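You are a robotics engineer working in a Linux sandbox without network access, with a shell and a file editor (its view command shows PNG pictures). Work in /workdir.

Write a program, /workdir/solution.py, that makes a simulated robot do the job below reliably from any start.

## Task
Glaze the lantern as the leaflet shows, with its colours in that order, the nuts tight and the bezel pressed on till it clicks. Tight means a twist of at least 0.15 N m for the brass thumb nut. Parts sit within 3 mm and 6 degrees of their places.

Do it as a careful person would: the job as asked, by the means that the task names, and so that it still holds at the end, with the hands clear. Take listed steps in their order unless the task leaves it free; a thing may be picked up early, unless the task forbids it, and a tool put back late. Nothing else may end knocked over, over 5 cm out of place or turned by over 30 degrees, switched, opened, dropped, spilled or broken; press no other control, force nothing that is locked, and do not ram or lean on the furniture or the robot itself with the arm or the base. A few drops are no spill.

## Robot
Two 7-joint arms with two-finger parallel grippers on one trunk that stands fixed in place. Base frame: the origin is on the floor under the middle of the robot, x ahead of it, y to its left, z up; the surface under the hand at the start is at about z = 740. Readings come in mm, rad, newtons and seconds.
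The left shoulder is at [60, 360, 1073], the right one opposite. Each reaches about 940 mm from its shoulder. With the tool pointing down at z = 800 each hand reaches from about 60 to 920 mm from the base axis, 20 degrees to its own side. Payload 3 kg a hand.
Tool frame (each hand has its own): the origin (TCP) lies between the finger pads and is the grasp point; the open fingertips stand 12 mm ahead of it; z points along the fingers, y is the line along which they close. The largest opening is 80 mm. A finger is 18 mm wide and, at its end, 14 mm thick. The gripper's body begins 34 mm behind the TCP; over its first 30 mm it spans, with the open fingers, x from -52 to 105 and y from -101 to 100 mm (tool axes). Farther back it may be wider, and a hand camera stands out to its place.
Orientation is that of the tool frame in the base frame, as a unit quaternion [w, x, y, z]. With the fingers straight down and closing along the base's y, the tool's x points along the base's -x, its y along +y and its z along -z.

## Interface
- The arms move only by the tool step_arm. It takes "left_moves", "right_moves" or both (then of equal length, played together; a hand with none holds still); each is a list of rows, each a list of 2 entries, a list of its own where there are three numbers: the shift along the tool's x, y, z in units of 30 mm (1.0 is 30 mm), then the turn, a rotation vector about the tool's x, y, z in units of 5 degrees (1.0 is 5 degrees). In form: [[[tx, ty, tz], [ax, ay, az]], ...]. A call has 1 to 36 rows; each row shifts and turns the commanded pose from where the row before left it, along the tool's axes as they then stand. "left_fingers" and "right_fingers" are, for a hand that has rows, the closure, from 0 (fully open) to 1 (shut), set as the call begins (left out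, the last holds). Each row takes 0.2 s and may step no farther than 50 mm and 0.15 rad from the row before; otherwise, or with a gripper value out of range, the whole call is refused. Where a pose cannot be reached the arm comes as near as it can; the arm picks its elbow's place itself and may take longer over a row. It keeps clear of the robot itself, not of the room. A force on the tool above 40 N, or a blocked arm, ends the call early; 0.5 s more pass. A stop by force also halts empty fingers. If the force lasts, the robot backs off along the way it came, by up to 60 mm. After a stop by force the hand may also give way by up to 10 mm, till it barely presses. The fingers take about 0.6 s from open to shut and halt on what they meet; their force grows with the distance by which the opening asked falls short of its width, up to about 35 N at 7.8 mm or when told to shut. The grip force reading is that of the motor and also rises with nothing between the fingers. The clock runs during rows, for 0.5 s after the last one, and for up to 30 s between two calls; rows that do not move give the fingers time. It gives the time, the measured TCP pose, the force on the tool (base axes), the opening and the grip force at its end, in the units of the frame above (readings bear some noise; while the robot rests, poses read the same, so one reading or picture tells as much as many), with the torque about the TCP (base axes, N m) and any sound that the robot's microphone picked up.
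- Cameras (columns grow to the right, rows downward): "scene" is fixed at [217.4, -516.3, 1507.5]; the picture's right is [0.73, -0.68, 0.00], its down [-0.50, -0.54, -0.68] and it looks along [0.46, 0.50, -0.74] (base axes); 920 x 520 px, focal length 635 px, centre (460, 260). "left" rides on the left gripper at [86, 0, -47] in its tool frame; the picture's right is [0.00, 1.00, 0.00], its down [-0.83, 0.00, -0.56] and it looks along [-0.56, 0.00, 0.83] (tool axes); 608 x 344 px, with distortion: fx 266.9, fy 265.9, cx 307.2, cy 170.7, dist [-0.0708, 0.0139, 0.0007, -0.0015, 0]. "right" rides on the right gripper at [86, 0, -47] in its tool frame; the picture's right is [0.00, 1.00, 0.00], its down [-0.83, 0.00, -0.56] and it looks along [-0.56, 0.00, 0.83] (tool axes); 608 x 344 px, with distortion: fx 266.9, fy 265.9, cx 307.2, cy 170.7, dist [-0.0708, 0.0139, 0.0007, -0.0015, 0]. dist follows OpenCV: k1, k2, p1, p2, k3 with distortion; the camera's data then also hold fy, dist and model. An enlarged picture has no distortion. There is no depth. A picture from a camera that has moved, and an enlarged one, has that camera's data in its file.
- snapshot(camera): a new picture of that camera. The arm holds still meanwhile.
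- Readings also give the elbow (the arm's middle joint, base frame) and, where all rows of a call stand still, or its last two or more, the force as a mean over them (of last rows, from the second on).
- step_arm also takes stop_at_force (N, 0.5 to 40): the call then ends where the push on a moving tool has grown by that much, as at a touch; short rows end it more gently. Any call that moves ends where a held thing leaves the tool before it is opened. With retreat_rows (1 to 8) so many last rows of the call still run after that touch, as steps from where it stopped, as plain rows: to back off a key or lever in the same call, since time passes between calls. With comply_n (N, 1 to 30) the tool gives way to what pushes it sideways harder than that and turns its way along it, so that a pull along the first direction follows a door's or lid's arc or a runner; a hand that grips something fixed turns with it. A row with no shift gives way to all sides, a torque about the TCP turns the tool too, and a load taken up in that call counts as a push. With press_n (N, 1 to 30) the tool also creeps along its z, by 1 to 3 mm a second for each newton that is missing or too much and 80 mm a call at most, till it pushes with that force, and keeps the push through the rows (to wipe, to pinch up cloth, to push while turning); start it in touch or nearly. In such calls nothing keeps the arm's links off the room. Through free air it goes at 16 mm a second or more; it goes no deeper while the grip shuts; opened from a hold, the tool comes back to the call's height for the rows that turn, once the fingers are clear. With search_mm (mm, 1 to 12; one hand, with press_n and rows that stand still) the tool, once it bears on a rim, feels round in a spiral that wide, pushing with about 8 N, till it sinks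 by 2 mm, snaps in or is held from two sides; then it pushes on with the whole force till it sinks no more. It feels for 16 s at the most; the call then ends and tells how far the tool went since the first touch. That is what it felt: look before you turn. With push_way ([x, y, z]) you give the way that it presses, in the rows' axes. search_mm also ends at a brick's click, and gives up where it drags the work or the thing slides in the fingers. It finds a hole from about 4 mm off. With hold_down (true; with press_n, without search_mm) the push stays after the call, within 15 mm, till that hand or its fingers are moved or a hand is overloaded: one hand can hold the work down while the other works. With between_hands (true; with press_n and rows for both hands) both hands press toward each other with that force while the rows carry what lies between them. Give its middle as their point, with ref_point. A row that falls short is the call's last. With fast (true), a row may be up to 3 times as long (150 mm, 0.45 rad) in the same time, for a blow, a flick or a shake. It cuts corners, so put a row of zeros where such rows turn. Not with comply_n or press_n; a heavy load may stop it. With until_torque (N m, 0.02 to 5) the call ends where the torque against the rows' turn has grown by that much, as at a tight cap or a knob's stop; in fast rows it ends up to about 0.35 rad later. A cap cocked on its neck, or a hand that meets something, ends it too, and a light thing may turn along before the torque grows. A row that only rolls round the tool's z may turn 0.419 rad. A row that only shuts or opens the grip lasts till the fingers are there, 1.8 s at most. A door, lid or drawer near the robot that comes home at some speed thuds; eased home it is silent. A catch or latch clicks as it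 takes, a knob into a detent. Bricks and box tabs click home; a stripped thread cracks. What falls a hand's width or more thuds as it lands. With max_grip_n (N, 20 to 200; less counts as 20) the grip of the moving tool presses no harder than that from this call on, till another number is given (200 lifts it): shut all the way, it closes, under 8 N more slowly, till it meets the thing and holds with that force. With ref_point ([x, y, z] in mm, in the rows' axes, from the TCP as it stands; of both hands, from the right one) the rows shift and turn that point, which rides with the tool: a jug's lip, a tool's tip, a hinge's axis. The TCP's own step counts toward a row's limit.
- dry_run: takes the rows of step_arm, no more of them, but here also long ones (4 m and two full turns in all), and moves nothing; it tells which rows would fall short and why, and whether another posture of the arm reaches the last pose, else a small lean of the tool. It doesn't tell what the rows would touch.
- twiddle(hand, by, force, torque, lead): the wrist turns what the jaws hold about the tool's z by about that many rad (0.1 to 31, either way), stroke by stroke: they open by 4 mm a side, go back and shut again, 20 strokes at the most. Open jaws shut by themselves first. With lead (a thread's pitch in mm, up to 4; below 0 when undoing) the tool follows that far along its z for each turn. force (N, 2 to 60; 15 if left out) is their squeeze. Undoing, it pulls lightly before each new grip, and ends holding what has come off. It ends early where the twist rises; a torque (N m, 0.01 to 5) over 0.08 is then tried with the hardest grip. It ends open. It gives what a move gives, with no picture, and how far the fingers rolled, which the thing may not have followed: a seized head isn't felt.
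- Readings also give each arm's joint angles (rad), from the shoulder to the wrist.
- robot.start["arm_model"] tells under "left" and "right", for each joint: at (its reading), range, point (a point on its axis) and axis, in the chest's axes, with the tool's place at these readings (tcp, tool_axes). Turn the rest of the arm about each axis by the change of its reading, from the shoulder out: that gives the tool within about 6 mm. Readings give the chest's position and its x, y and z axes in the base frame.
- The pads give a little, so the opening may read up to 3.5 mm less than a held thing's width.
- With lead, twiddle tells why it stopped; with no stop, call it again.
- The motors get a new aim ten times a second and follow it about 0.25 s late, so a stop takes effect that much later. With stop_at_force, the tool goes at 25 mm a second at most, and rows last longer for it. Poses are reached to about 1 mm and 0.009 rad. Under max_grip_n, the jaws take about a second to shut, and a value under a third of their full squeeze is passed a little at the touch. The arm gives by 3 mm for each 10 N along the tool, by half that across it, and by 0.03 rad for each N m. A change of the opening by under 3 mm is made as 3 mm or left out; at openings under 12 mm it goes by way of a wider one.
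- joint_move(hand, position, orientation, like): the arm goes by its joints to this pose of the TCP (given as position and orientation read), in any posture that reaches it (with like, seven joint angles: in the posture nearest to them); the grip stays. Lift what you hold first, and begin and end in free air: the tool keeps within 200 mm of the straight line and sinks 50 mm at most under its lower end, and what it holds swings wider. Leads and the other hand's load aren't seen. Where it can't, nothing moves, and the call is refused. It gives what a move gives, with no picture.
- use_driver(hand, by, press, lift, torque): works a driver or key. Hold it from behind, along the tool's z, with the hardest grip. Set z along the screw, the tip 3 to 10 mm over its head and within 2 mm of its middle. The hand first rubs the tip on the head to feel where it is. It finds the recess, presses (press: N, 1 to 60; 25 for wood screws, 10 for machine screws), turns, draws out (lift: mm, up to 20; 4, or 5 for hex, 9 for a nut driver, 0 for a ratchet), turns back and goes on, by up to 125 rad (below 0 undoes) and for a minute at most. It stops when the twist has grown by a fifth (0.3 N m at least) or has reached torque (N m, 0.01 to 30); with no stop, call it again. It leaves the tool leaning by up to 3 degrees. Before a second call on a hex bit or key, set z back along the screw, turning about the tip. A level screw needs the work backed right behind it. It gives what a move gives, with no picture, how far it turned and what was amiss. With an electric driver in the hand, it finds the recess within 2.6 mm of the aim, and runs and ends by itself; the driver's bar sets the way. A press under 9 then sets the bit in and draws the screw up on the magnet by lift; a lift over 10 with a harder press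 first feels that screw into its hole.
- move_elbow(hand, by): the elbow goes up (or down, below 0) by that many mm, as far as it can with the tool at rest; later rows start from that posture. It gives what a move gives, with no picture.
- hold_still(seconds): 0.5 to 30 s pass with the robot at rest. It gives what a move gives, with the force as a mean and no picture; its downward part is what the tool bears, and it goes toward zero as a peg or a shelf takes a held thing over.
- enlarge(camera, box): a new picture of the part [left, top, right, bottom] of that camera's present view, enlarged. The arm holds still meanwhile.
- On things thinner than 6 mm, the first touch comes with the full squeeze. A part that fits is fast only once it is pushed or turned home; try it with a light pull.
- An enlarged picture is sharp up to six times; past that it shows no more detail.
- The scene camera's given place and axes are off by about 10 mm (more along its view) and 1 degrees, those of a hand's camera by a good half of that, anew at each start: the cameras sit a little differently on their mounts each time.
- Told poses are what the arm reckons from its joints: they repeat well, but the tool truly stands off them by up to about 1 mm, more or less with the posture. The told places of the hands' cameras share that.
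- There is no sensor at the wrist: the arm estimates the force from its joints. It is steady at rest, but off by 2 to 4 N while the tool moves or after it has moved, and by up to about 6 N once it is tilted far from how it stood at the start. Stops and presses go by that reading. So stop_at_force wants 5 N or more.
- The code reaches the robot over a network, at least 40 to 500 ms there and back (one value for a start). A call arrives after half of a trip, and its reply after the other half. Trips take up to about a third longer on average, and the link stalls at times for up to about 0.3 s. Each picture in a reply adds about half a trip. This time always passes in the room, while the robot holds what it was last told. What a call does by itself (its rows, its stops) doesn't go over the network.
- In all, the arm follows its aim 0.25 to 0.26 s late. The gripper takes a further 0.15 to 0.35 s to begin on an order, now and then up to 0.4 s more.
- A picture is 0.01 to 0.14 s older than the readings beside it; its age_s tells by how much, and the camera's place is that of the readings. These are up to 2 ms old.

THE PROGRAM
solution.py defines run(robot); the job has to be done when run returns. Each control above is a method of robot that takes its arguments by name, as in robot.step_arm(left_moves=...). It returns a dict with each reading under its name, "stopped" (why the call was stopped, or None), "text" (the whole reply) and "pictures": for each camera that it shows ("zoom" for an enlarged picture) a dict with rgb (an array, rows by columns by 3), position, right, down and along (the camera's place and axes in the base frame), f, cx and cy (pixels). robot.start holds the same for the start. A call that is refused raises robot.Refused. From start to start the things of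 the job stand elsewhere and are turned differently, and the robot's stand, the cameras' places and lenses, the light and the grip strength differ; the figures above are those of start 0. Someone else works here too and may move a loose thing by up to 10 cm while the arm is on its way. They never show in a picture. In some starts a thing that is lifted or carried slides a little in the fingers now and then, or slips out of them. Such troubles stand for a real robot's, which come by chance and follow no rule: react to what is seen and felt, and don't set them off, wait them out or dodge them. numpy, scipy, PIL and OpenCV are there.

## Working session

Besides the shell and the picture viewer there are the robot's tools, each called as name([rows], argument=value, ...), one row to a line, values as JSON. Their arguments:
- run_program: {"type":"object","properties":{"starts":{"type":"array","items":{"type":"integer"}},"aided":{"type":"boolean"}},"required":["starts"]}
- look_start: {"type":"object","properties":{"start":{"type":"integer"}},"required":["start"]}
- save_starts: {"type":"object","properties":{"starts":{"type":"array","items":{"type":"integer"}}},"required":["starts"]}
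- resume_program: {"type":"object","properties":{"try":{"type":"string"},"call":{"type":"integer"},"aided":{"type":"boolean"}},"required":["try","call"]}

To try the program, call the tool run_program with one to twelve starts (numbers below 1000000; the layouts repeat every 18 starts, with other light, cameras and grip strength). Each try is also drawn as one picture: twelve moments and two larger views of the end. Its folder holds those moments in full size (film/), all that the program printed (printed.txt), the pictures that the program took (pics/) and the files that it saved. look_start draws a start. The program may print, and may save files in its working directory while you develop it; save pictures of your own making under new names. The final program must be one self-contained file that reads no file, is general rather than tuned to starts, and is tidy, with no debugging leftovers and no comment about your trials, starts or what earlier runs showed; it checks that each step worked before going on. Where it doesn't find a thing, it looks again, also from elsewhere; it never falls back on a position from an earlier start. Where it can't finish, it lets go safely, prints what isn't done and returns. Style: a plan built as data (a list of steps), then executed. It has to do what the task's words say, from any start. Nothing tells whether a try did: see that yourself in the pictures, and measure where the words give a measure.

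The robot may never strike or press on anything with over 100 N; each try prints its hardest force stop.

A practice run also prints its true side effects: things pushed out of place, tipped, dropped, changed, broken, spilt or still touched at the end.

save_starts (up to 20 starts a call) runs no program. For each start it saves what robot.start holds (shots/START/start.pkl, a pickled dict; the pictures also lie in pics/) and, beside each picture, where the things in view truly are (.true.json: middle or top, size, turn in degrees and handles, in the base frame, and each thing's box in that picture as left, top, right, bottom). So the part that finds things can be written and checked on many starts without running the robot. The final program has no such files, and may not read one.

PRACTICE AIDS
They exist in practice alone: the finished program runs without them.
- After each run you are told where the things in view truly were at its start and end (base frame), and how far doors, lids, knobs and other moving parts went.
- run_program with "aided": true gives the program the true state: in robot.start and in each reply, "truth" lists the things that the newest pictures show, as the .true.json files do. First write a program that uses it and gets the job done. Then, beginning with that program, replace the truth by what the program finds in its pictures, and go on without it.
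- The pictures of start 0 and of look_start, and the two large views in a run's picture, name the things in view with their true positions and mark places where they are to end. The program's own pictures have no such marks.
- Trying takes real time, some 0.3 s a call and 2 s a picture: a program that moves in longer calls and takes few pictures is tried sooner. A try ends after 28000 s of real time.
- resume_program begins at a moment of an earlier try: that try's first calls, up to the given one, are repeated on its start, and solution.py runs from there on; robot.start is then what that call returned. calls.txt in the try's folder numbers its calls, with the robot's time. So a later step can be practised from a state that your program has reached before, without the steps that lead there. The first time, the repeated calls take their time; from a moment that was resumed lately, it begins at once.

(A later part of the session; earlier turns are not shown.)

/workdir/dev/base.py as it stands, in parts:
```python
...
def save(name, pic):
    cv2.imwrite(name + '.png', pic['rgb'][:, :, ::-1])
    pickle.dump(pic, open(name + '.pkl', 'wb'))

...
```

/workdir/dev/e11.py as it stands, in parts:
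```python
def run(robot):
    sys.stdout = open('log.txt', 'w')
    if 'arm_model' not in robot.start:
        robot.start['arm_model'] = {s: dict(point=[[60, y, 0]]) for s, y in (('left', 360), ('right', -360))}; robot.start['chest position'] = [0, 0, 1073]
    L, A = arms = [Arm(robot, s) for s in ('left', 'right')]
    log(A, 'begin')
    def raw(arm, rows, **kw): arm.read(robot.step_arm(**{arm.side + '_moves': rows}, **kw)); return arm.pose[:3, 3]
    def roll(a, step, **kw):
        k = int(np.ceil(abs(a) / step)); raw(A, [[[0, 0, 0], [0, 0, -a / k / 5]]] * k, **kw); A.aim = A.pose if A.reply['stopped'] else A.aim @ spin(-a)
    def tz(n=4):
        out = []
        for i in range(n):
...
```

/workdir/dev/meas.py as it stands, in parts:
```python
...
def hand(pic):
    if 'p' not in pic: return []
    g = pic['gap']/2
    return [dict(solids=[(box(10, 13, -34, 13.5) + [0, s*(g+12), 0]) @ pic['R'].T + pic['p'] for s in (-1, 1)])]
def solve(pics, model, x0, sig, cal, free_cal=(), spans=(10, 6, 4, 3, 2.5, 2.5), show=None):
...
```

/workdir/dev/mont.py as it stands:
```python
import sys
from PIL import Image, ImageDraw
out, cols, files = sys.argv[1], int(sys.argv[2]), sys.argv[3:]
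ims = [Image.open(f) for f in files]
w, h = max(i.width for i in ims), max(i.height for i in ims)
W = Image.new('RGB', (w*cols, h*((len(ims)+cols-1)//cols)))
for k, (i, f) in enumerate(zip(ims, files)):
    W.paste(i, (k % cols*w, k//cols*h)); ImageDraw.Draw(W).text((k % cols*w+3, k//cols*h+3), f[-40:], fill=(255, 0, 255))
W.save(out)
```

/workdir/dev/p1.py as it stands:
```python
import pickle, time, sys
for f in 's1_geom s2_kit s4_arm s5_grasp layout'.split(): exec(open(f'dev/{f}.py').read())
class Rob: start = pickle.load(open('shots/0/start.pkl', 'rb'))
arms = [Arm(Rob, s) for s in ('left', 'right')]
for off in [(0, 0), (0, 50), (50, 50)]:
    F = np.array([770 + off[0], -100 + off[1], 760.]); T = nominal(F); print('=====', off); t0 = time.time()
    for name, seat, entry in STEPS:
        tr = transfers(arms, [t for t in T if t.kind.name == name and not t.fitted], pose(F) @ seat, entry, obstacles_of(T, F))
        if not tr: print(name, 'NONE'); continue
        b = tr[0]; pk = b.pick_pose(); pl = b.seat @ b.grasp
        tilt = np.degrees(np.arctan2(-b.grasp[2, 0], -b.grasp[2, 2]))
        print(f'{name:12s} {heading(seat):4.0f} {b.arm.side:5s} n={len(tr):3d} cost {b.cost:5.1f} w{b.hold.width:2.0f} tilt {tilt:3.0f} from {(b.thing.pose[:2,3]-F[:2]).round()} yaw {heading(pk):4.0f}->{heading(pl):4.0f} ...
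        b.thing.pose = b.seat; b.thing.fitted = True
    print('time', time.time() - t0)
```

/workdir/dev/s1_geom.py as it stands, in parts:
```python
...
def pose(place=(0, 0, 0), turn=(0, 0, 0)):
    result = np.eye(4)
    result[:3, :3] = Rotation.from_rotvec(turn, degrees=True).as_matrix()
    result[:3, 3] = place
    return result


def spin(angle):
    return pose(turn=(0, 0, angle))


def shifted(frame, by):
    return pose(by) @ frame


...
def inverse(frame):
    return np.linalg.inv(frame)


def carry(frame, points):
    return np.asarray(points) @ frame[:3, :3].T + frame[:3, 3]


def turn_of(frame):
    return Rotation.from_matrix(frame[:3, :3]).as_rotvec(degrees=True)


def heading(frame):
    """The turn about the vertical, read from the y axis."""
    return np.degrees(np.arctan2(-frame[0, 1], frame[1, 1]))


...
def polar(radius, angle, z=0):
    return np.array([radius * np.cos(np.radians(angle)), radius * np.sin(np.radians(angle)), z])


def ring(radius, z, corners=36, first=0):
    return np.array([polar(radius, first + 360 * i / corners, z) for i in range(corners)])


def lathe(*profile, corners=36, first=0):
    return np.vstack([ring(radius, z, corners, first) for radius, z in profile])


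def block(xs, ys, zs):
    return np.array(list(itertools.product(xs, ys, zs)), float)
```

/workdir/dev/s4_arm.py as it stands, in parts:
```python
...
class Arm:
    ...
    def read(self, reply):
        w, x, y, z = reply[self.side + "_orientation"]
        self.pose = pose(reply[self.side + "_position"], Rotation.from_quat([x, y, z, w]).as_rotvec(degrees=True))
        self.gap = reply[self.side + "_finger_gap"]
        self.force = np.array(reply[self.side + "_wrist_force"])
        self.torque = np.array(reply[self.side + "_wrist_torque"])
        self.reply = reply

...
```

View /tmp/a.png

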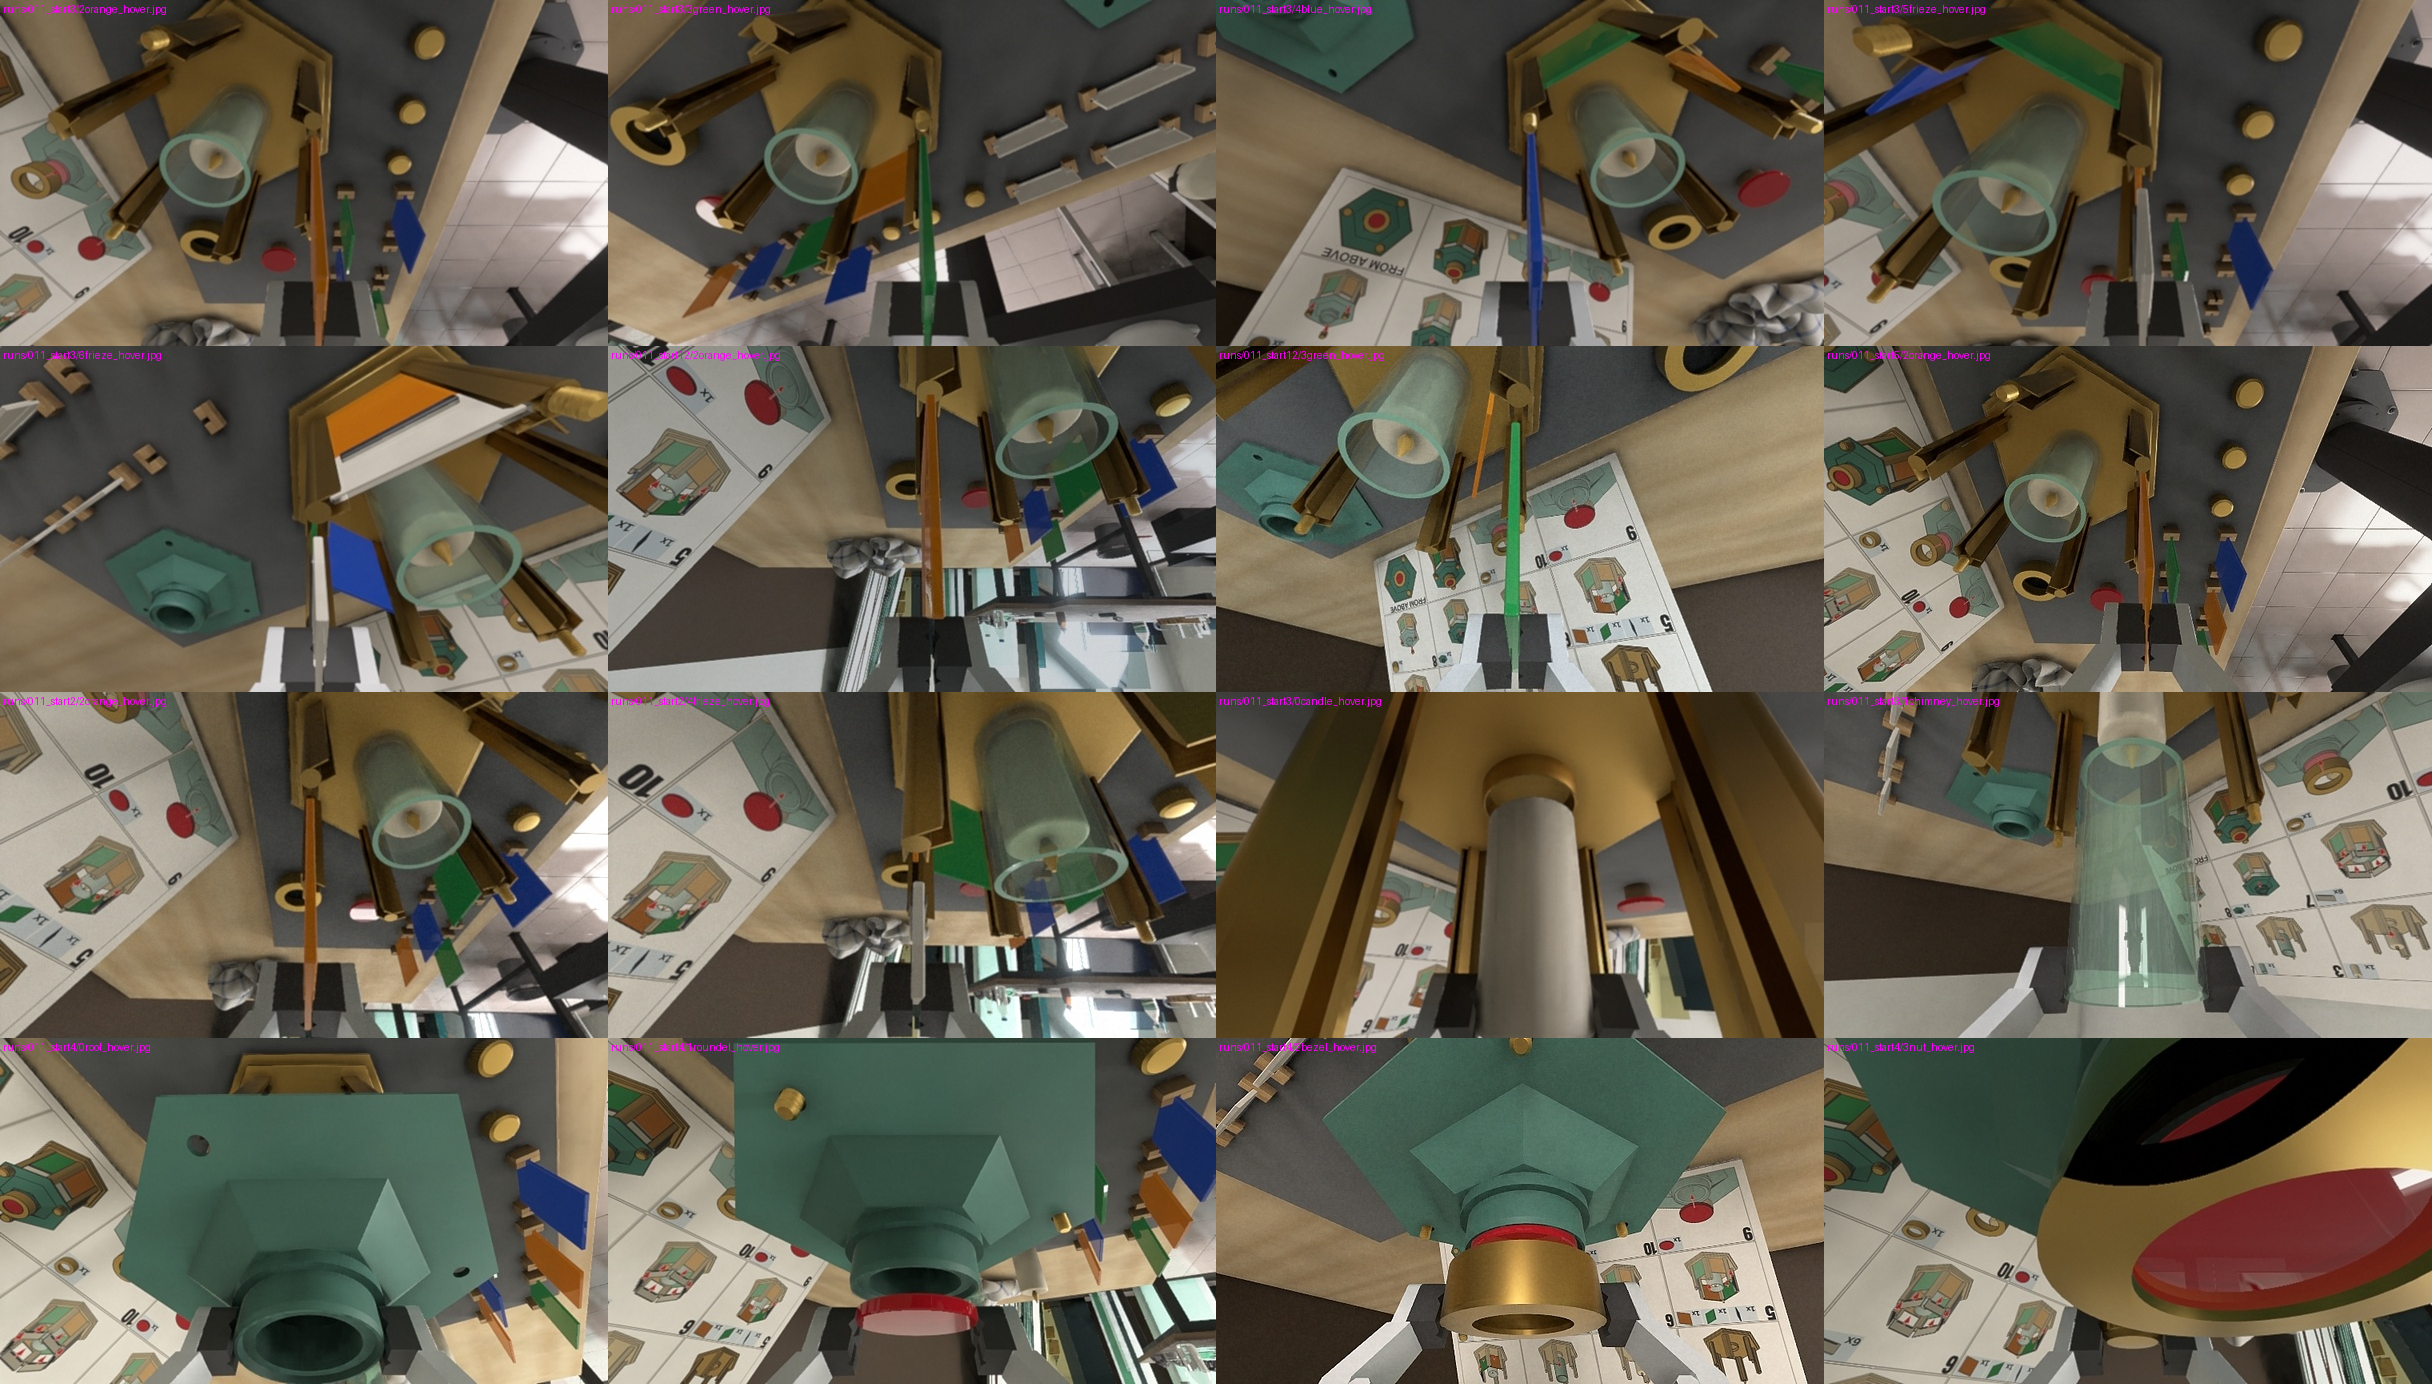

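```bash
cd /workdir; python3 dev/mont.py /tmp/a.png 3 runs/009_start{0,2,5,8,11,13}/survey.png runs/009_start{2,13,8}/leftfingers.png; cat dev/e7.py | head -40; python3 - <<'EOF'
from PIL import Image
W=Image.new('RGB',(460*4,260*5))
for s in range(18):
    import glob
    f=glob.glob(f'/workdir/shots/{s}/pics/*scene.png')[0]
    W.paste(Image.open(f).resize((460,260)),(s%4*460,s//4*260))
W.save('/tmp/b.png')
EOF
```

```text
def run(robot):
    L, Rr = Arm(robot, 'left'), Arm(robot, 'right')
    F = truth_frame(robot); print(F)
    L.go([450, 430, 1050], attitude(0))
    Rr.go([620, -120, 1100], attitude(0)); Rr.log()
    Rr.box([0, 0, 608, 344], 'survey')
    Rr.box([0, 0, 304, 344], 'surveyR'); Rr.box([304, 0, 608, 344], 'surveyL')
    top = F + [0, 0, 120]
    pts = np.r_[ring(top, 82), ring(top + [0, 0, 12], 82)]
    for arm, views in ((Rr, ((0, 0), (-70, 0), (0, 25), (70, 0), (125, -15), (180, -25), (180, -5))), (L, ((0, 0), (-60, 0), (0, 30), (60, 0), (125, -20), (180, -35)))):
        for k, (yaw, tilt) in enumerate(views):
            p, R = arm.view(top, arm.bearing(F) + yaw, tilt, 190, 960)
            arm.go(p, R, still=2); arm.log(f'{arm.side}{k}')
            try: arm.zoom(pts, f'{arm.side}{k}')
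            except Exception as e: print('no pic', e)
        arm.go([450, np.sign(arm.shoulder[1]) * 430, 1050], attitude(0)); arm.log()
        arm.box([0, 172, 608, 344], f'{arm.side}fingers')
    for k, b in enumerate(([250, 100, 350, 200], [280, 50, 330, 250], [200, 100, 400, 150], [290, 160, 320, 180])):
        print(b, {k: (v.shape if k == 'rgb' else v) for k, v in L.box(b, f'box{k}').items() if k in ('rgb', 'f', 'cx', 'cy')})
```

View /tmp/a.png

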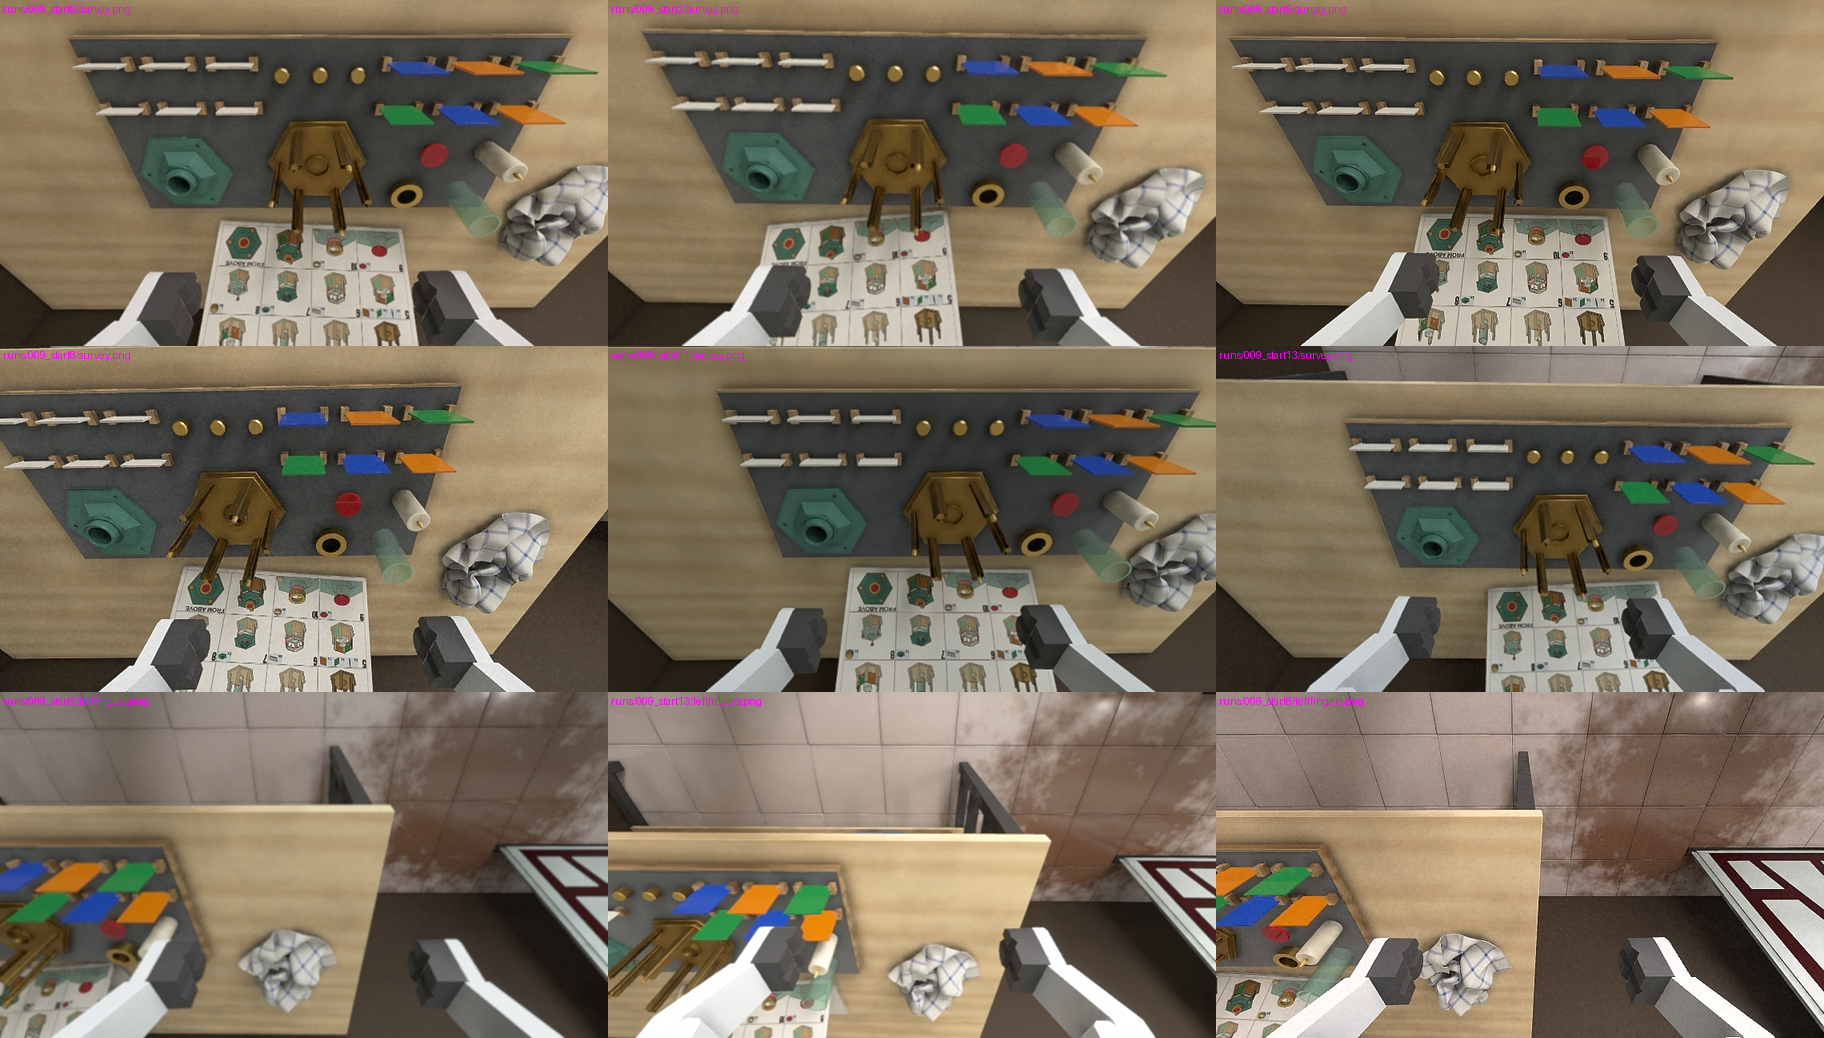

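View /tmp/b.png

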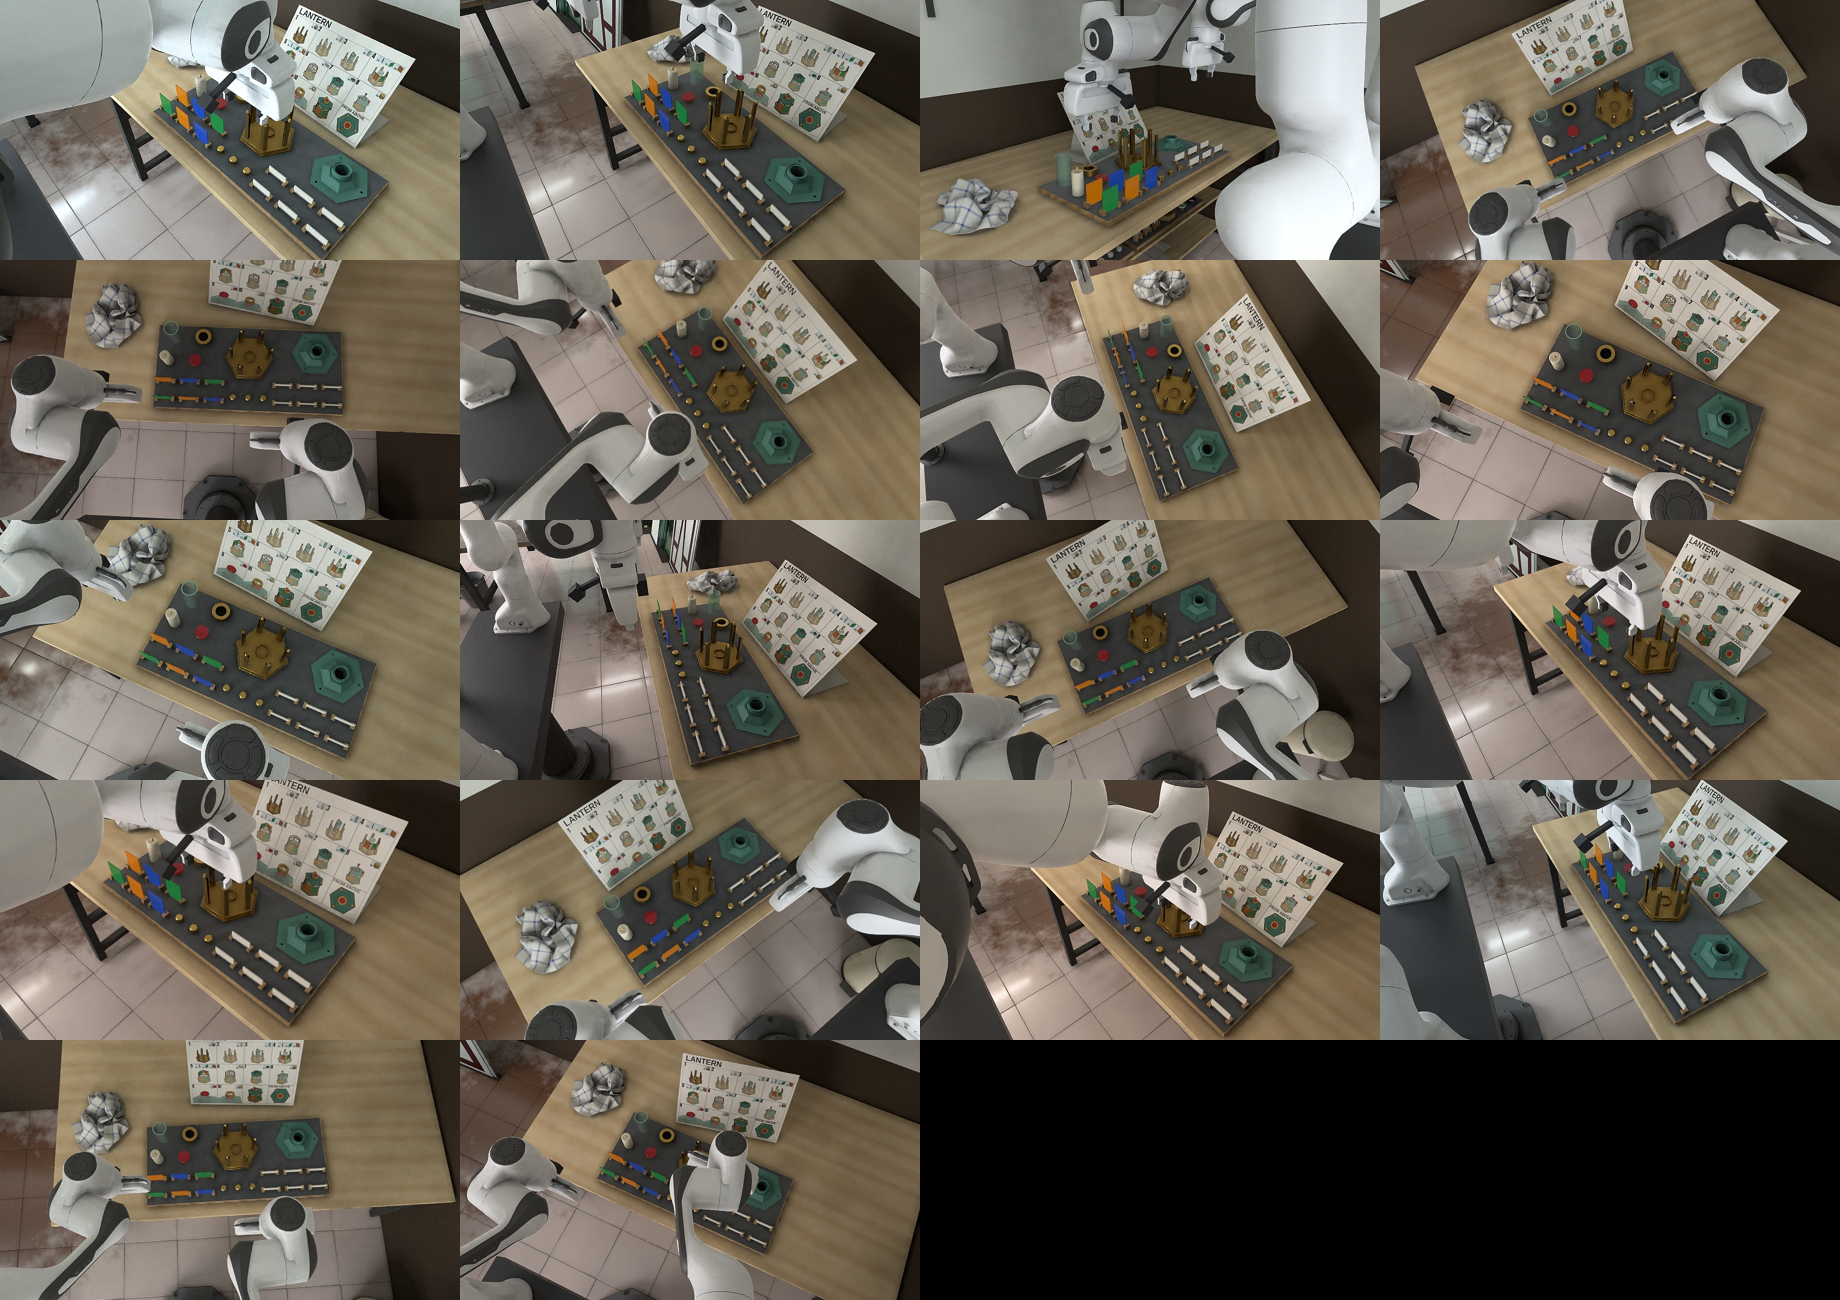

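```bash
cd /workdir; mkdir -p dev/old; cp dev/s?_*.py dev/layout.py dev/p1.py dev/old/
cat >> dev/s1_geom.py <<'EOF'

class Solid:
    """A convex body."""

    def __init__(self, corners):
        self.corners = corners
        self.planes = np.unique(ConvexHull(corners).equations.round(5), axis=0)

    def crossing(self, origins, directions, margin=0):
        """How far rays run till they enter and leave the body; a ray that misses it enters at infinity."""
        speed = directions @ self.planes[:, :3].T
        speed = np.where(np.abs(speed) < 1e-9, 1e-9, speed)
        run = (margin - origins @ self.planes[:, :3].T - self.planes[:, 3]) / speed
        enter, leave = np.where(speed < 0, run, -np.inf).max(-1), np.where(speed > 0, run, np.inf).min(-1)
        return np.where(enter < leave, enter, np.inf), leave

EOF
cat > dev/s2_kit.py <<'EOF'

# ---------------------------------------------------------------- the kit
# Each thing has its origin in the middle of its underside, z up.

POST_RING, FACE_RING = 70.0, 60.6
FLOOR, CUP_RIM, POST_TOP, STUD_TIP = 14.0, 23.0, 116.0, 126.5
PANE_TOP, ROOF_TOP = FLOOR + 70, POST_TOP + 3
STUDS, PLAIN_POSTS = (30, 150, 270), (90, 210, 330)

# A tint is a mix of red, green and blue in which a thing stands out from what lies behind it.
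BRASS, RED, GREEN, BLUE = (1, 0, -1), (1, -1, 0), (-.5, 1, -.5), (-1, 0, 1)
MINT, WHITE, DARK = (-1.5, 1.5, 0), (-.5, 0, 1), (0, -1, 0)


@dataclass
class Hold:
    """One way to hold a thing: the fingertips reach down to tip, or at least to highest."""
    width: float
    tip: float
    highest: float
    yaws: tuple = (0,)
    shifts: tuple = (0,)
    drop: float = 6
    play: float = 9


@dataclass(eq=False)
class Kind:
    """Shape, look and holds of a thing. Rims are edges within its outline, each with a tint of its own."""
    name: str
    bodies: list
    tint: tuple = DARK
    holds: list = ()
    rims: list = ()
    symmetry: float = 0
    rests: float = 0

    def __post_init__(self):
        self.solids = [Solid(corners) for corners in self.bodies]


@dataclass(eq=False)
class Thing:
    kind: Kind
    pose: np.ndarray
    fitted: bool = False

    def corners(self):
        return carry(self.pose, np.vstack(self.kind.bodies))

    def middle(self):
        return self.corners().mean(0)


def hexagon(*profile):
    return lathe(*profile, corners=6, first=30)


def plate(name, height, tint):
    holds = [Hold(3, height - 14, height - 11, (90,), (0, -6, 6, -12, 12, -18, 18), 25),
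             Hold(60, height - 9, height - 7, drop=62, play=6)]
    return Kind(name, [block((-1.5, 1.5), (-30, 30), (0, height))], tint, holds, symmetry=180)


def posts():
    for angle in STUDS + PLAIN_POSTS:
        foot = polar(POST_RING, angle)
        yield lathe((4.5, FLOOR), (4.5, POST_TOP), corners=12) + foot
        for side in (120, -120):
            groove = np.vstack([block((0, 10.4), (-3.4, 3.4), (FLOOR,)), block((0, 10.4), (-4.25, 4.25), (POST_TOP,))])
            yield carry(pose(foot, (0, 0, angle + side)), groove)


STUD_SET = Kind("studs", [lathe((3, POST_TOP), (3, STUD_TIP - 1), (2.1, STUD_TIP), corners=12) + polar(POST_RING, angle)
                          for angle in STUDS], BRASS)
HOLE_SET = Kind("holes", [], rims=[(ring(3.5, 3, 12) + polar(POST_RING, angle), DARK) for angle in STUDS])
FRAME = Kind("frame", [hexagon((89.3, 0), (89.3, 7)), hexagon((84, 0), (84, FLOOR)), *posts(), *STUD_SET.bodies],
             BRASS, symmetry=120)
CANDLE = Kind("candle", [lathe((18, 0), (18, 74), (16.5, 75.5))], WHITE, [Hold(36, 60, 64)])
CHIMNEY = Kind("chimney", [lathe((25.5, 0), (25.5, 94.5))], MINT, [Hold(51, 79, 83)], [(ring(25.5, 94.5), MINT)])
ORANGE_PANE, GREEN_PANE = plate("orange pane", 70, RED), plate("green pane", 70, GREEN)
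BLUE_PANE, FRIEZE = plate("blue pane", 70, BLUE), plate("frieze", 30, WHITE)
ROOF = Kind("roof", [hexagon((87.4, 0), (87.4, 3)), hexagon((56, 3), (31, 21)), lathe((25.5, 20), (25.5, 38))], MINT,
            [Hold(51, 25, 30, tuple(range(0, 120, 15)), drop=2)], HOLE_SET.rims, symmetry=120)
NUT = Kind("nut", [lathe((11, 0), (11, 14), (9.5, 16))], BRASS, [Hold(22, 3, 8, drop=0, play=6)])
ROUNDEL = Kind("roundel", [lathe((22.5, 0), (22.5, 4.3))], RED, [Hold(45, .5, 2, drop=8)], rests=18)
BEZEL = Kind("bezel", [lathe((29.6, 0), (29.6, 19.3))], BRASS, [Hold(59, 5, 10, drop=0, play=8)])

# The board, and the room behind it where the leaflet leans, in the axes of the frame as it first stands.
SURROUNDINGS = Kind("surroundings", [block((-900, 900), (-900, 900), (-300, 0)),
                                     np.vstack([block((126, 400), (-240, 240), (0,)), block((245, 400), (-240, 240), (255,))])])
FINGER = Kind("finger", [block((-9, 9), (0, 14.5), (-5, 12.3)),
                         np.vstack([block((-9, 9), (0, 14.5), (-5,)), block((-11, 11), (0, 26), (-22, -36))])])

EOF
cat > dev/s3_see.py <<'EOF'

# ---------------------------------------------------------------- seeing
# A thing is measured by laying the outline of its model on the edges in one or more pictures.

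MARK_SPACING, MARK_ERROR = 4, .4
FAINT, CLEAR = 3, 10
TILE = 44


@dataclass(eq=False)
class Offset:
    """How far a camera truly is from where it is told to be, in its own axes."""
    pose: np.ndarray = field(default_factory=pose)


def camera_pose(picture):
    axes = np.column_stack([picture[key] for key in ("right", "down", "along", "position")])
    return np.vstack([axes, (0, 0, 0, 1)])


class View:
    """An undistorted picture from a hand. The mount is shared by all its pictures, the slack is this one's own."""

    def __init__(self, picture, mount, fingers):
        self.image = cv2.GaussianBlur(picture["rgb"].astype(np.float32), (0, 0), .8)
        self.size = np.array(self.image.shape[1::-1])
        self.told, self.mount, self.slack = camera_pose(picture), mount, Offset()
        self.focal, self.centre = picture["f"], np.array([picture["cx"], picture["cy"]]) - .5
        self.fingers, self.tinted = fingers, {}

    def camera(self):
        return self.told @ self.mount.pose @ self.slack.pose

    def pixels(self, local):
        return self.centre + self.focal * local[..., :2] / local[..., 2:]

    def rays(self, pixels):
        return np.c_[(pixels - self.centre) / self.focal, np.ones(len(pixels))] @ self.camera()[:3, :3].T

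    def shows(self, pixels, border=4):
        return np.all((pixels > border) & (pixels < self.size - 1 - border), axis=-1)

    def scale(self, point):
        """Pixels per mm at this point."""
        return self.focal / max(carry(inverse(self.camera()), point)[2], 30)

    def shade(self, tint, pixels):
        if tint not in self.tinted:
            self.tinted[tint] = self.image @ np.float32(tint)
        x, y = np.rint(np.clip(pixels, 0, self.size - 1)).astype(int).T
        return self.tinted[tint][y, x].T


@dataclass
class Marks:
    """Points on the edges of a thing: in its axes, in the picture, and the outward direction there."""
    points: np.ndarray
    pixels: np.ndarray
    normals: np.ndarray
    tints: np.ndarray
    weights: np.ndarray
    solids: np.ndarray

    def only(self, chosen):
        return Marks(*(values[chosen] for values in vars(self).values()))

    def __len__(self):
        return len(self.points)


def outline(view, thing):
    """Marks all round each solid and each rim of the thing, as far as they lie within the picture."""
    into_view = inverse(view.camera()) @ thing.pose
    loops = [(corners, thing.kind.tint, index) for index, corners in enumerate(thing.kind.bodies)]
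    parts = [[np.empty((0, *width))] for width in ((3,), (2,), (2,), (3,), (), ())]
    for corners, tint, index in loops + [(corners, tint, -1) for corners, tint in thing.kind.rims]:
        local = carry(into_view, corners)
        if local[:, 2].min() < 15:
            continue
        pixels = view.pixels(local)
        first = cv2.convexHull(pixels.astype(np.float32), returnPoints=False)[:, 0]
        second = np.roll(first, -1)
        sides = pixels[second] - pixels[first]
        lengths = np.hypot(*sides.T)
        ends = np.cumsum(lengths)
        along = np.arange(MARK_SPACING / 2, ends[-1], MARK_SPACING)
        side = np.searchsorted(ends, along)
        share = ((ends[side] - along) / lengths[side])[:, None]
        points = share * corners[first[side]] + (1 - share) * corners[second[side]]
        values = (points, view.pixels(carry(into_view, points)), sides[side, ::-1] * (1, -1) / lengths[side, None],
                  np.tile(tint, (len(side), 1)), np.bincount(side)[side] ** -.5, np.full(len(side), index))
        for part, value in zip(parts, values):
            part.append(value)
    marks = Marks(*map(np.concatenate, parts))
    return marks.only(view.shows(marks.pixels))


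def visible(view, thing, scene):
    """The marks that nothing hides and that have something else than the thing itself behind them."""
    marks = outline(view, thing)
    camera, on_rim = view.camera(), marks.solids < 0
    depths = carry(inverse(camera) @ thing.pose, marks.points)[:, 2]
    rays = view.rays(marks.pixels + np.where(on_rim, 0, 2.5)[:, None] * marks.normals)
    nearest, own = np.full(len(marks), np.inf), np.zeros(len(marks), bool)
    for other in {thing, *scene, *view.fingers}:
        back = inverse(other.pose)
        origin, directions = carry(back, camera[:3, 3]), rays @ back[:3, :3].T
        for index, solid in enumerate(other.kind.solids):
            enter, leave = solid.crossing(origin, directions, 1.5 * (other.kind is FINGER))
            nearer = (enter < nearest) & (leave > 0) & ~((other is thing) & (marks.solids == index))
            nearest, own = np.where(nearer, enter, nearest), np.where(nearer, other is thing, own)
    return marks.only((nearest > depths - 1.5) & (on_rim | ~own))


def best_shift(view, marks, tint, reach):
    """The shift in the picture, up to reach pixels, that lays the marks best on edges; and how well, up to 1."""
    marks = marks.only(np.linspace(0, len(marks) - 1, min(len(marks), 60)).astype(int))
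    step = max(1.5, reach / 12)
    offsets = np.arange(-reach, reach + step / 2, step)
    shifts = np.stack(np.meshgrid(offsets, offsets), -1).reshape(-1, 2)
    inner, outer = (view.shade(tint, marks.pixels + shifts[:, None] + way * step * marks.normals) for way in (-1, 1))
    scores = np.tanh((inner - outer) / (2 * CLEAR)).mean(1)
    best = np.argmax(scores - .03 * np.hypot(*shifts.T) / reach)
    return shifts[best], scores[best]


def edges(view, marks, span, shift=np.zeros(2)):
    """How many pixels outside each mark its edge lies, and how clear that edge is, from 0 to 1."""
    steps = np.arange(-np.ceil(span) - 1, np.ceil(span) + 1.1, .5)
    x, y = np.moveaxis((marks.pixels + shift)[:, None] + steps[:, None] * marks.normals[:, None], -1, 0)
    profile = sum(map_coordinates(view.image[..., i], [y, x], order=1, mode="nearest") * marks.tints[:, i, None]
                  for i in range(3))
    fall = profile[:, :-2] - profile[:, 2:]
    best = (fall * np.exp(-.5 * (steps[1:-1] / span) ** 2))[:, 1:-1].argmax(1) + 1
    before, peak, after = (fall[np.arange(len(marks)), best + i] for i in (-1, 0, 1))
    found = (peak > FAINT) & (peak >= before) & (peak >= after)
    out = steps[best + 1] + .25 * (after - before) / np.maximum(2 * peak - before - after, 1e-6)
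    return found * (out + marks.normals @ shift), found * np.minimum(peak / CLEAR, 1)


def support(views, thing, scene, within=.8):
    """The share of the thing's visible outline that lies on edges."""
    total, count = 0, 0
    for view in views:
        marks, span = visible(view, thing, scene), max(1.5, within * view.scale(thing.pose[:3, 3]))
        out, clear = edges(view, marks, span)
        total, count = total + clear[np.abs(out) <= span].sum(), count + len(marks)
    return total / max(count, 12)


def as_is(item, spread):
    """The belief that the item is where it is now, give or take three lengths and three angles."""
    return {item: (item.pose, np.maximum(spread, 1e-3))}


def equations(view, thing, scene, items, reach, span):
    """For each mark: how it moves with the items, how far it has to move (mm), and its weight."""
    marks, scale = visible(view, thing, scene), view.scale(thing.pose[:3, 3])
    shift = best_shift(view, marks, thing.kind.tint, reach * scale)[0] if reach and len(marks) else np.zeros(2)
    out, clear = edges(view, marks, max(2.5, span * scale), shift)
    into_view = inverse(view.camera()) @ thing.pose
    local = carry(into_view, marks.points)
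    across = np.c_[marks.normals, -(marks.normals * local[:, :2]).sum(1) / local[:, 2]]
    own = across @ into_view[:3, :3]
    slopes = np.zeros((len(marks), len(items), 6))
    for index, item in enumerate(items):
        if item is thing:
            slopes[:, index] = np.c_[own, np.radians(np.cross(marks.points, own))]
        elif item in (view.mount, view.slack):
            slopes[:, index] = -np.c_[across, np.radians(np.cross(local, across))]
    return slopes.reshape(len(marks), 6 * len(items)), out * local[:, 2] / view.focal, clear * marks.weights


def fit(sightings, beliefs, scene, reach=0, spans=(4, 3, 2, 1.2, 1)):
    """Moves the items of the beliefs till each (view, thing) agrees. Outlines may at first be off by reach mm."""
    items = list(beliefs)
    firmness = np.concatenate([beliefs[item][1] for item in items]) ** -2.0
    for span in spans:
        slopes, misses, weights = map(np.concatenate, zip(*(equations(view, thing, scene, items, reach, span)
                                                            for view, thing in sightings)))
        strays = [inverse(beliefs[item][0]) @ item.pose for item in items]
        stray = np.concatenate([np.r_[off[:3, 3], turn_of(off)] for off in strays])
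        left, reach = np.zeros(len(misses)), 0
        for _ in range(10):
            trust = weights / MARK_ERROR ** 2 / (1 + (3 * left / span) ** 2) ** 2
            step = np.linalg.solve(slopes.T @ (slopes * trust[:, None]) + np.diag(firmness),
                                   slopes.T @ (trust * misses) - firmness * stray)
            left = misses - slopes @ step
        for item, move in zip(items, step.reshape(-1, 6)):
            item.pose = item.pose @ pose(move[:3], move[3:])


def standing(thing, shift=10, turn=10, rise=.5):
    """The belief that the thing stands upright about where it is now."""
    return as_is(thing, (shift, shift, rise, 0, 0, turn if thing.kind.symmetry else 0))


def guesses(view, kind, level, places, scene):
    """Upright things of the kind that the view may show near the places, the likeliest first."""
    found = []
    yaws = range(0, 60 if kind.symmetry == 120 else max(kind.symmetry, 1), 5 if kind.symmetry == 120 else 10)
    for x, y in places:
        tries = []
        for yaw in yaws:
            thing = Thing(kind, pose((x, y, level + kind.rests), (0, 0, yaw)))
            middle = thing.middle()
            pixel = view.pixels(carry(inverse(view.camera()), middle))
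            marks = visible(view, thing, scene) if view.shows(pixel, -20) else ()
            if len(marks) < 10:
                break
            shift, score = best_shift(view, marks, kind.tint, .6 * TILE * view.scale(middle))
            eye, ray = view.camera()[:3, 3], view.rays(pixel + shift[None])[0]
            thing.pose = shifted(thing.pose, eye + ray * (middle[2] - eye[2]) / ray[2] - middle)
            tries.append((score, thing))
        found += sorted(tries, key=lambda entry: -entry[0])[:1]
    return [thing for score, thing in sorted(found, key=lambda entry: -entry[0]) if score > .25]

EOF
cat > dev/t1.py <<'EOF'
import pickle, time, sys, glob
for f in 's1_geom s2_kit s3_see'.split(): exec(open(f'dev/{f}.py').read())
exec(open('dev/off.py').read())
for s in (0, 2, 5, 8, 11, 13):
    F = FS(s); mounts = dict(left=Offset(), right=Offset())
    v = load(f'runs/009_start{s}/survey.pkl', mounts, 'right'); t0 = time.time()
    places = [(x, y) for x in range(500, 950, TILE) for y in range(-600, 500, TILE)]
    g = guesses(v, FRAME, 760, places, [])
    print(s, 'guess', time.time() - t0, [(t.pose[:2, 3] - F[:2]).round().tolist() + [round(heading(t.pose))] for t in g[:4]])
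    fr = g[0]; fit([(v, fr)], standing(fr), []); print('  ', (fr.pose[:3, 3] - F).round(1), heading(fr.pose).round(1), support([v], fr, []))
    views = [load(f'runs/009_start{s}/{side}{k}.pkl', mounts, side) for side in ('right', 'left') for k in range(7) if glob.glob(f'runs/009_start{s}/{side}{k}.pkl')]
    B = standing(fr, 20, 5, 10)
    for m in mounts.values(): B |= as_is(m, (5, 5, 5, .7, .7, .7))
    for w in views: B |= as_is(w.slack, (.4, .4, .4, .08, .08, .08))
    t0 = time.time(); fit([(w, fr) for w in views], B, [], 20, (5, 5, 4, 3, 2, 1.2, 1))
    print('  ', round(time.time() - t0, 1), (fr.pose[:3, 3] - F).round(2), heading(fr.pose).round(2), [round(support([w], fr, []), 2) for w in views])
    for k, m in mounts.items(): print('    ', k, six(m.pose).round(2))
    print('    studs', [round(support(views, Thing(STUD_SET, fr.pose @ spin(a)), [], 1), 2) for a in (0, 60)], 'slack', np.abs([six(w.slack.pose) for w in views]).max(0).round(2))
EOF
cat > dev/off.py <<'EOF'
OFFS = {0: (0, 1, 4, 6, 7, 9), -50: (2, 3, 15), -100: (5, 10), -150: (8, 16), 50: (11, 12, 14, 17, 13)}
def FS(s): return np.array([770. + 50 * (s % 18 == 13), -100 + [k for k in OFFS if s % 18 in OFFS[k]][0], 760])
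def six(T): return np.r_[T[:3, 3], turn_of(T)]
def fingers_at(tool, gap): return [Thing(FINGER, tool @ spin(a) @ pose((0, gap / 2, 0))) for a in (0, 180)]
def load(f, mounts, side=None):
    p = pickle.load(open(f, 'rb')); side = p.get('side', side); fg = []
    if 'p' in p:
        T = np.eye(4); T[:3, :3] = p['R']; T[:3, 3] = p['p']; fg = fingers_at(T, p.get('gap', 80))
    else: T = None
    v = View(p, mounts[side], fg); v.rgb = p['rgb']; v.tool = T; v.name = f; v.truth = p.get('truth'); v.side = side; v.gap = p.get('gap'); return v
def draw(v, things, scene, span=2.5):
    im = v.rgb[:, :, ::-1].copy()
    for t in things:
        m = visible(v, t, scene); out, clear = edges(v, m, span)
        for q, c in zip(m.pixels, clear): cv2.circle(im, tuple(np.round(q).astype(int)), 0, (255, 0, 255) if c > .3 else (255, 255, 0), -1)
    cv2.putText(im, v.name[-28:], (4, 12), 0, .4, (0, 255, 255)); return im
def sheet(ims, path, cols=3):
    ims = list(ims)
    while len(ims) % cols: ims.append(0 * ims[0])
    cv2.imwrite(path, np.vstack([np.hstack(ims[i:i + cols]) for i in range(0, len(ims), cols)]))
EOF
python3 dev/t1.py
```

```text
0 guess 29.771549940109253 [[3.0, 1.0, 0], [6.0, 2.0, 0], [-235.0, 180.0, 45], [-230.0, 226.0, 45]]
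   [2.3 1.7 0.2] 0.3 0.3067349640828259
   1.9 [-0.12  0.36  0.52] 0.08 [np.float64(0.43), np.float64(0.44), np.float64(0.3), np.float64(0.51), np.float64(0.52), np.float64(0.54), np.float64(0.52), np.float64(0.31), np.float64(0.37), np.float64(0.35), np.float64(0.29), np.float64(0.41), np.float64(0.44)]
     left [-0.85  3.62 -4.83  0.25  0.32 -0.13]
     right [-0.58 -1.88  7.3  -0.02  0.12  0.1 ]
    studs [np.float64(0.35), np.float64(0.02)] slack [0.49 0.33 0.32 0.07 0.08 0.04]
2 guess 30.68800115585327 [[-3.0, -1.0, 0], [-3.0, 8.0, 55], [-235.0, 185.0, 45], [-207.0, 126.0, 40]]
   [-3.7 -0.6  0.1] -0.3 0.37991911326869254
   2.0 [-0.42 -0.37 -1.46] -0.19 [np.float64(0.42), np.float64(0.39), np.float64(0.31), np.float64(0.4), np.float64(0.46), np.float64(0.44), np.float64(0.48), np.float64(0.3), np.float64(0.3), np.float64(0.37), np.float64(0.31), np.float64(0.36), np.float64(0.44)]
     left [ 0.28  1.57  5.36 -0.58 -0.45  0.3 ]
     right [-0.87 -2.91  8.77 -0.6  -0.11 -0.68]
    studs [np.float64(0.33), np.float64(0.03)] slack [0.73 0.63 0.47 0.11 0.13 0.03]
5 guess 30.765803575515747 [[3.0, 9.0, 0], [3.0, 13.0, 55], [5.0, 11.0, 55], [8.0, 16.0, 55]]
   [ 2.3  9.6 -0.2] -1.2 0.4529913897947832
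   2.0 [-0.49  0.29  1.46] 0.38 [np.float64(0.48), np.float64(0.51), np.float64(0.38), np.float64(0.47), np.float64(0.54), np.float64(0.59), np.float64(0.58), np.float64(0.37), np.float64(0.38), np.float64(0.46), np.float64(0.33), np.float64(0.48), np.float64(0.56)]
     left [-1.11 -0.56  8.62  0.03  0.14 -0.45]
     right [-6.1   1.8  -2.07  0.33 -0.23 -0.83]
    studs [np.float64(0.41), np.float64(0.03)] slack [1.05 0.48 0.4  0.08 0.17 0.06]
8 guess 24.27640128135681 [[6.0, 4.0, 0], [11.0, 6.0, 55], [-226.0, 235.0, 50], [-226.0, -214.0, 0]]
   [3.5 4.5 0.1] 1.0 0.26594218504593675
   1.4 [-0.13  0.13 -0.78] -0.23 [np.float64(0.46), np.float64(0.44), np.float64(0.36), np.float64(0.54), np.float64(0.51), np.float64(0.57), np.float64(0.52), np.float64(0.44), np.float64(0.43), np.float64(0.46), np.float64(0.32), np.float64(0.52), np.float64(0.55)]
     left [ 0.7   3.36  0.74  0.49 -0.3   0.39]
     right [-0.81 -3.98  5.39  0.32 -0.57  0.92]
    studs [np.float64(0.42), np.float64(0.05)] slack [0.59 0.37 0.32 0.08 0.08 0.04]
11 guess 19.050330638885498 [[6.0, 2.0, 0], [9.0, -2.0, 5], [11.0, -1.0, 5], [11.0, -2.0, 10]]
   [ 8.1  0.5 -0.2] 1.3 0.33176539077267625
   1.2 [-0.26  0.34  0.35] 0.12 [np.float64(0.48), np.float64(0.44), np.float64(0.34), np.float64(0.49), np.float64(0.46), np.float64(0.51), np.float64(0.54), np.float64(0.43), np.float64(0.44), np.float64(0.47), np.float64(0.43), np.float64(0.53), np.float64(0.57)]
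     left [-7.01  3.77  2.42  0.36 -0.33  0.01]
     right [-4.75 -1.8  -2.39  0.6   0.78  0.47]
    studs [np.float64(0.4), np.float64(0.03)] slack [0.44 0.4  0.37 0.08 0.09 0.03]
13 guess 19.602720499038696 [[0.0, 4.0, 0], [0.0, 1.0, 0], [4.0, 3.0, 0], [0.0, 2.0, 0]]
   [ 4.   3.6 -0.1] -0.2 0.26441076647850775
   1.2 [-0.15  0.32  2.44] 0.06 [np.float64(0.36), np.float64(0.41), np.float64(0.34), np.float64(0.4), np.float64(0.49), np.float64(0.53), np.float64(0.55), np.float64(0.31), np.float64(0.39), np.float64(0.37), np.float64(0.35), np.float64(0.49), np.float64(0.57)]
     left [ 4.78  7.75 -3.49  0.02 -0.26 -0.3 ]
     right [-5.02 -0.05 -7.37 -0.2   0.23 -0.44]
    studs [np.float64(0.32), np.float64(0.03)] slack [0.71 0.39 0.25 0.07 0.11 0.03]
```

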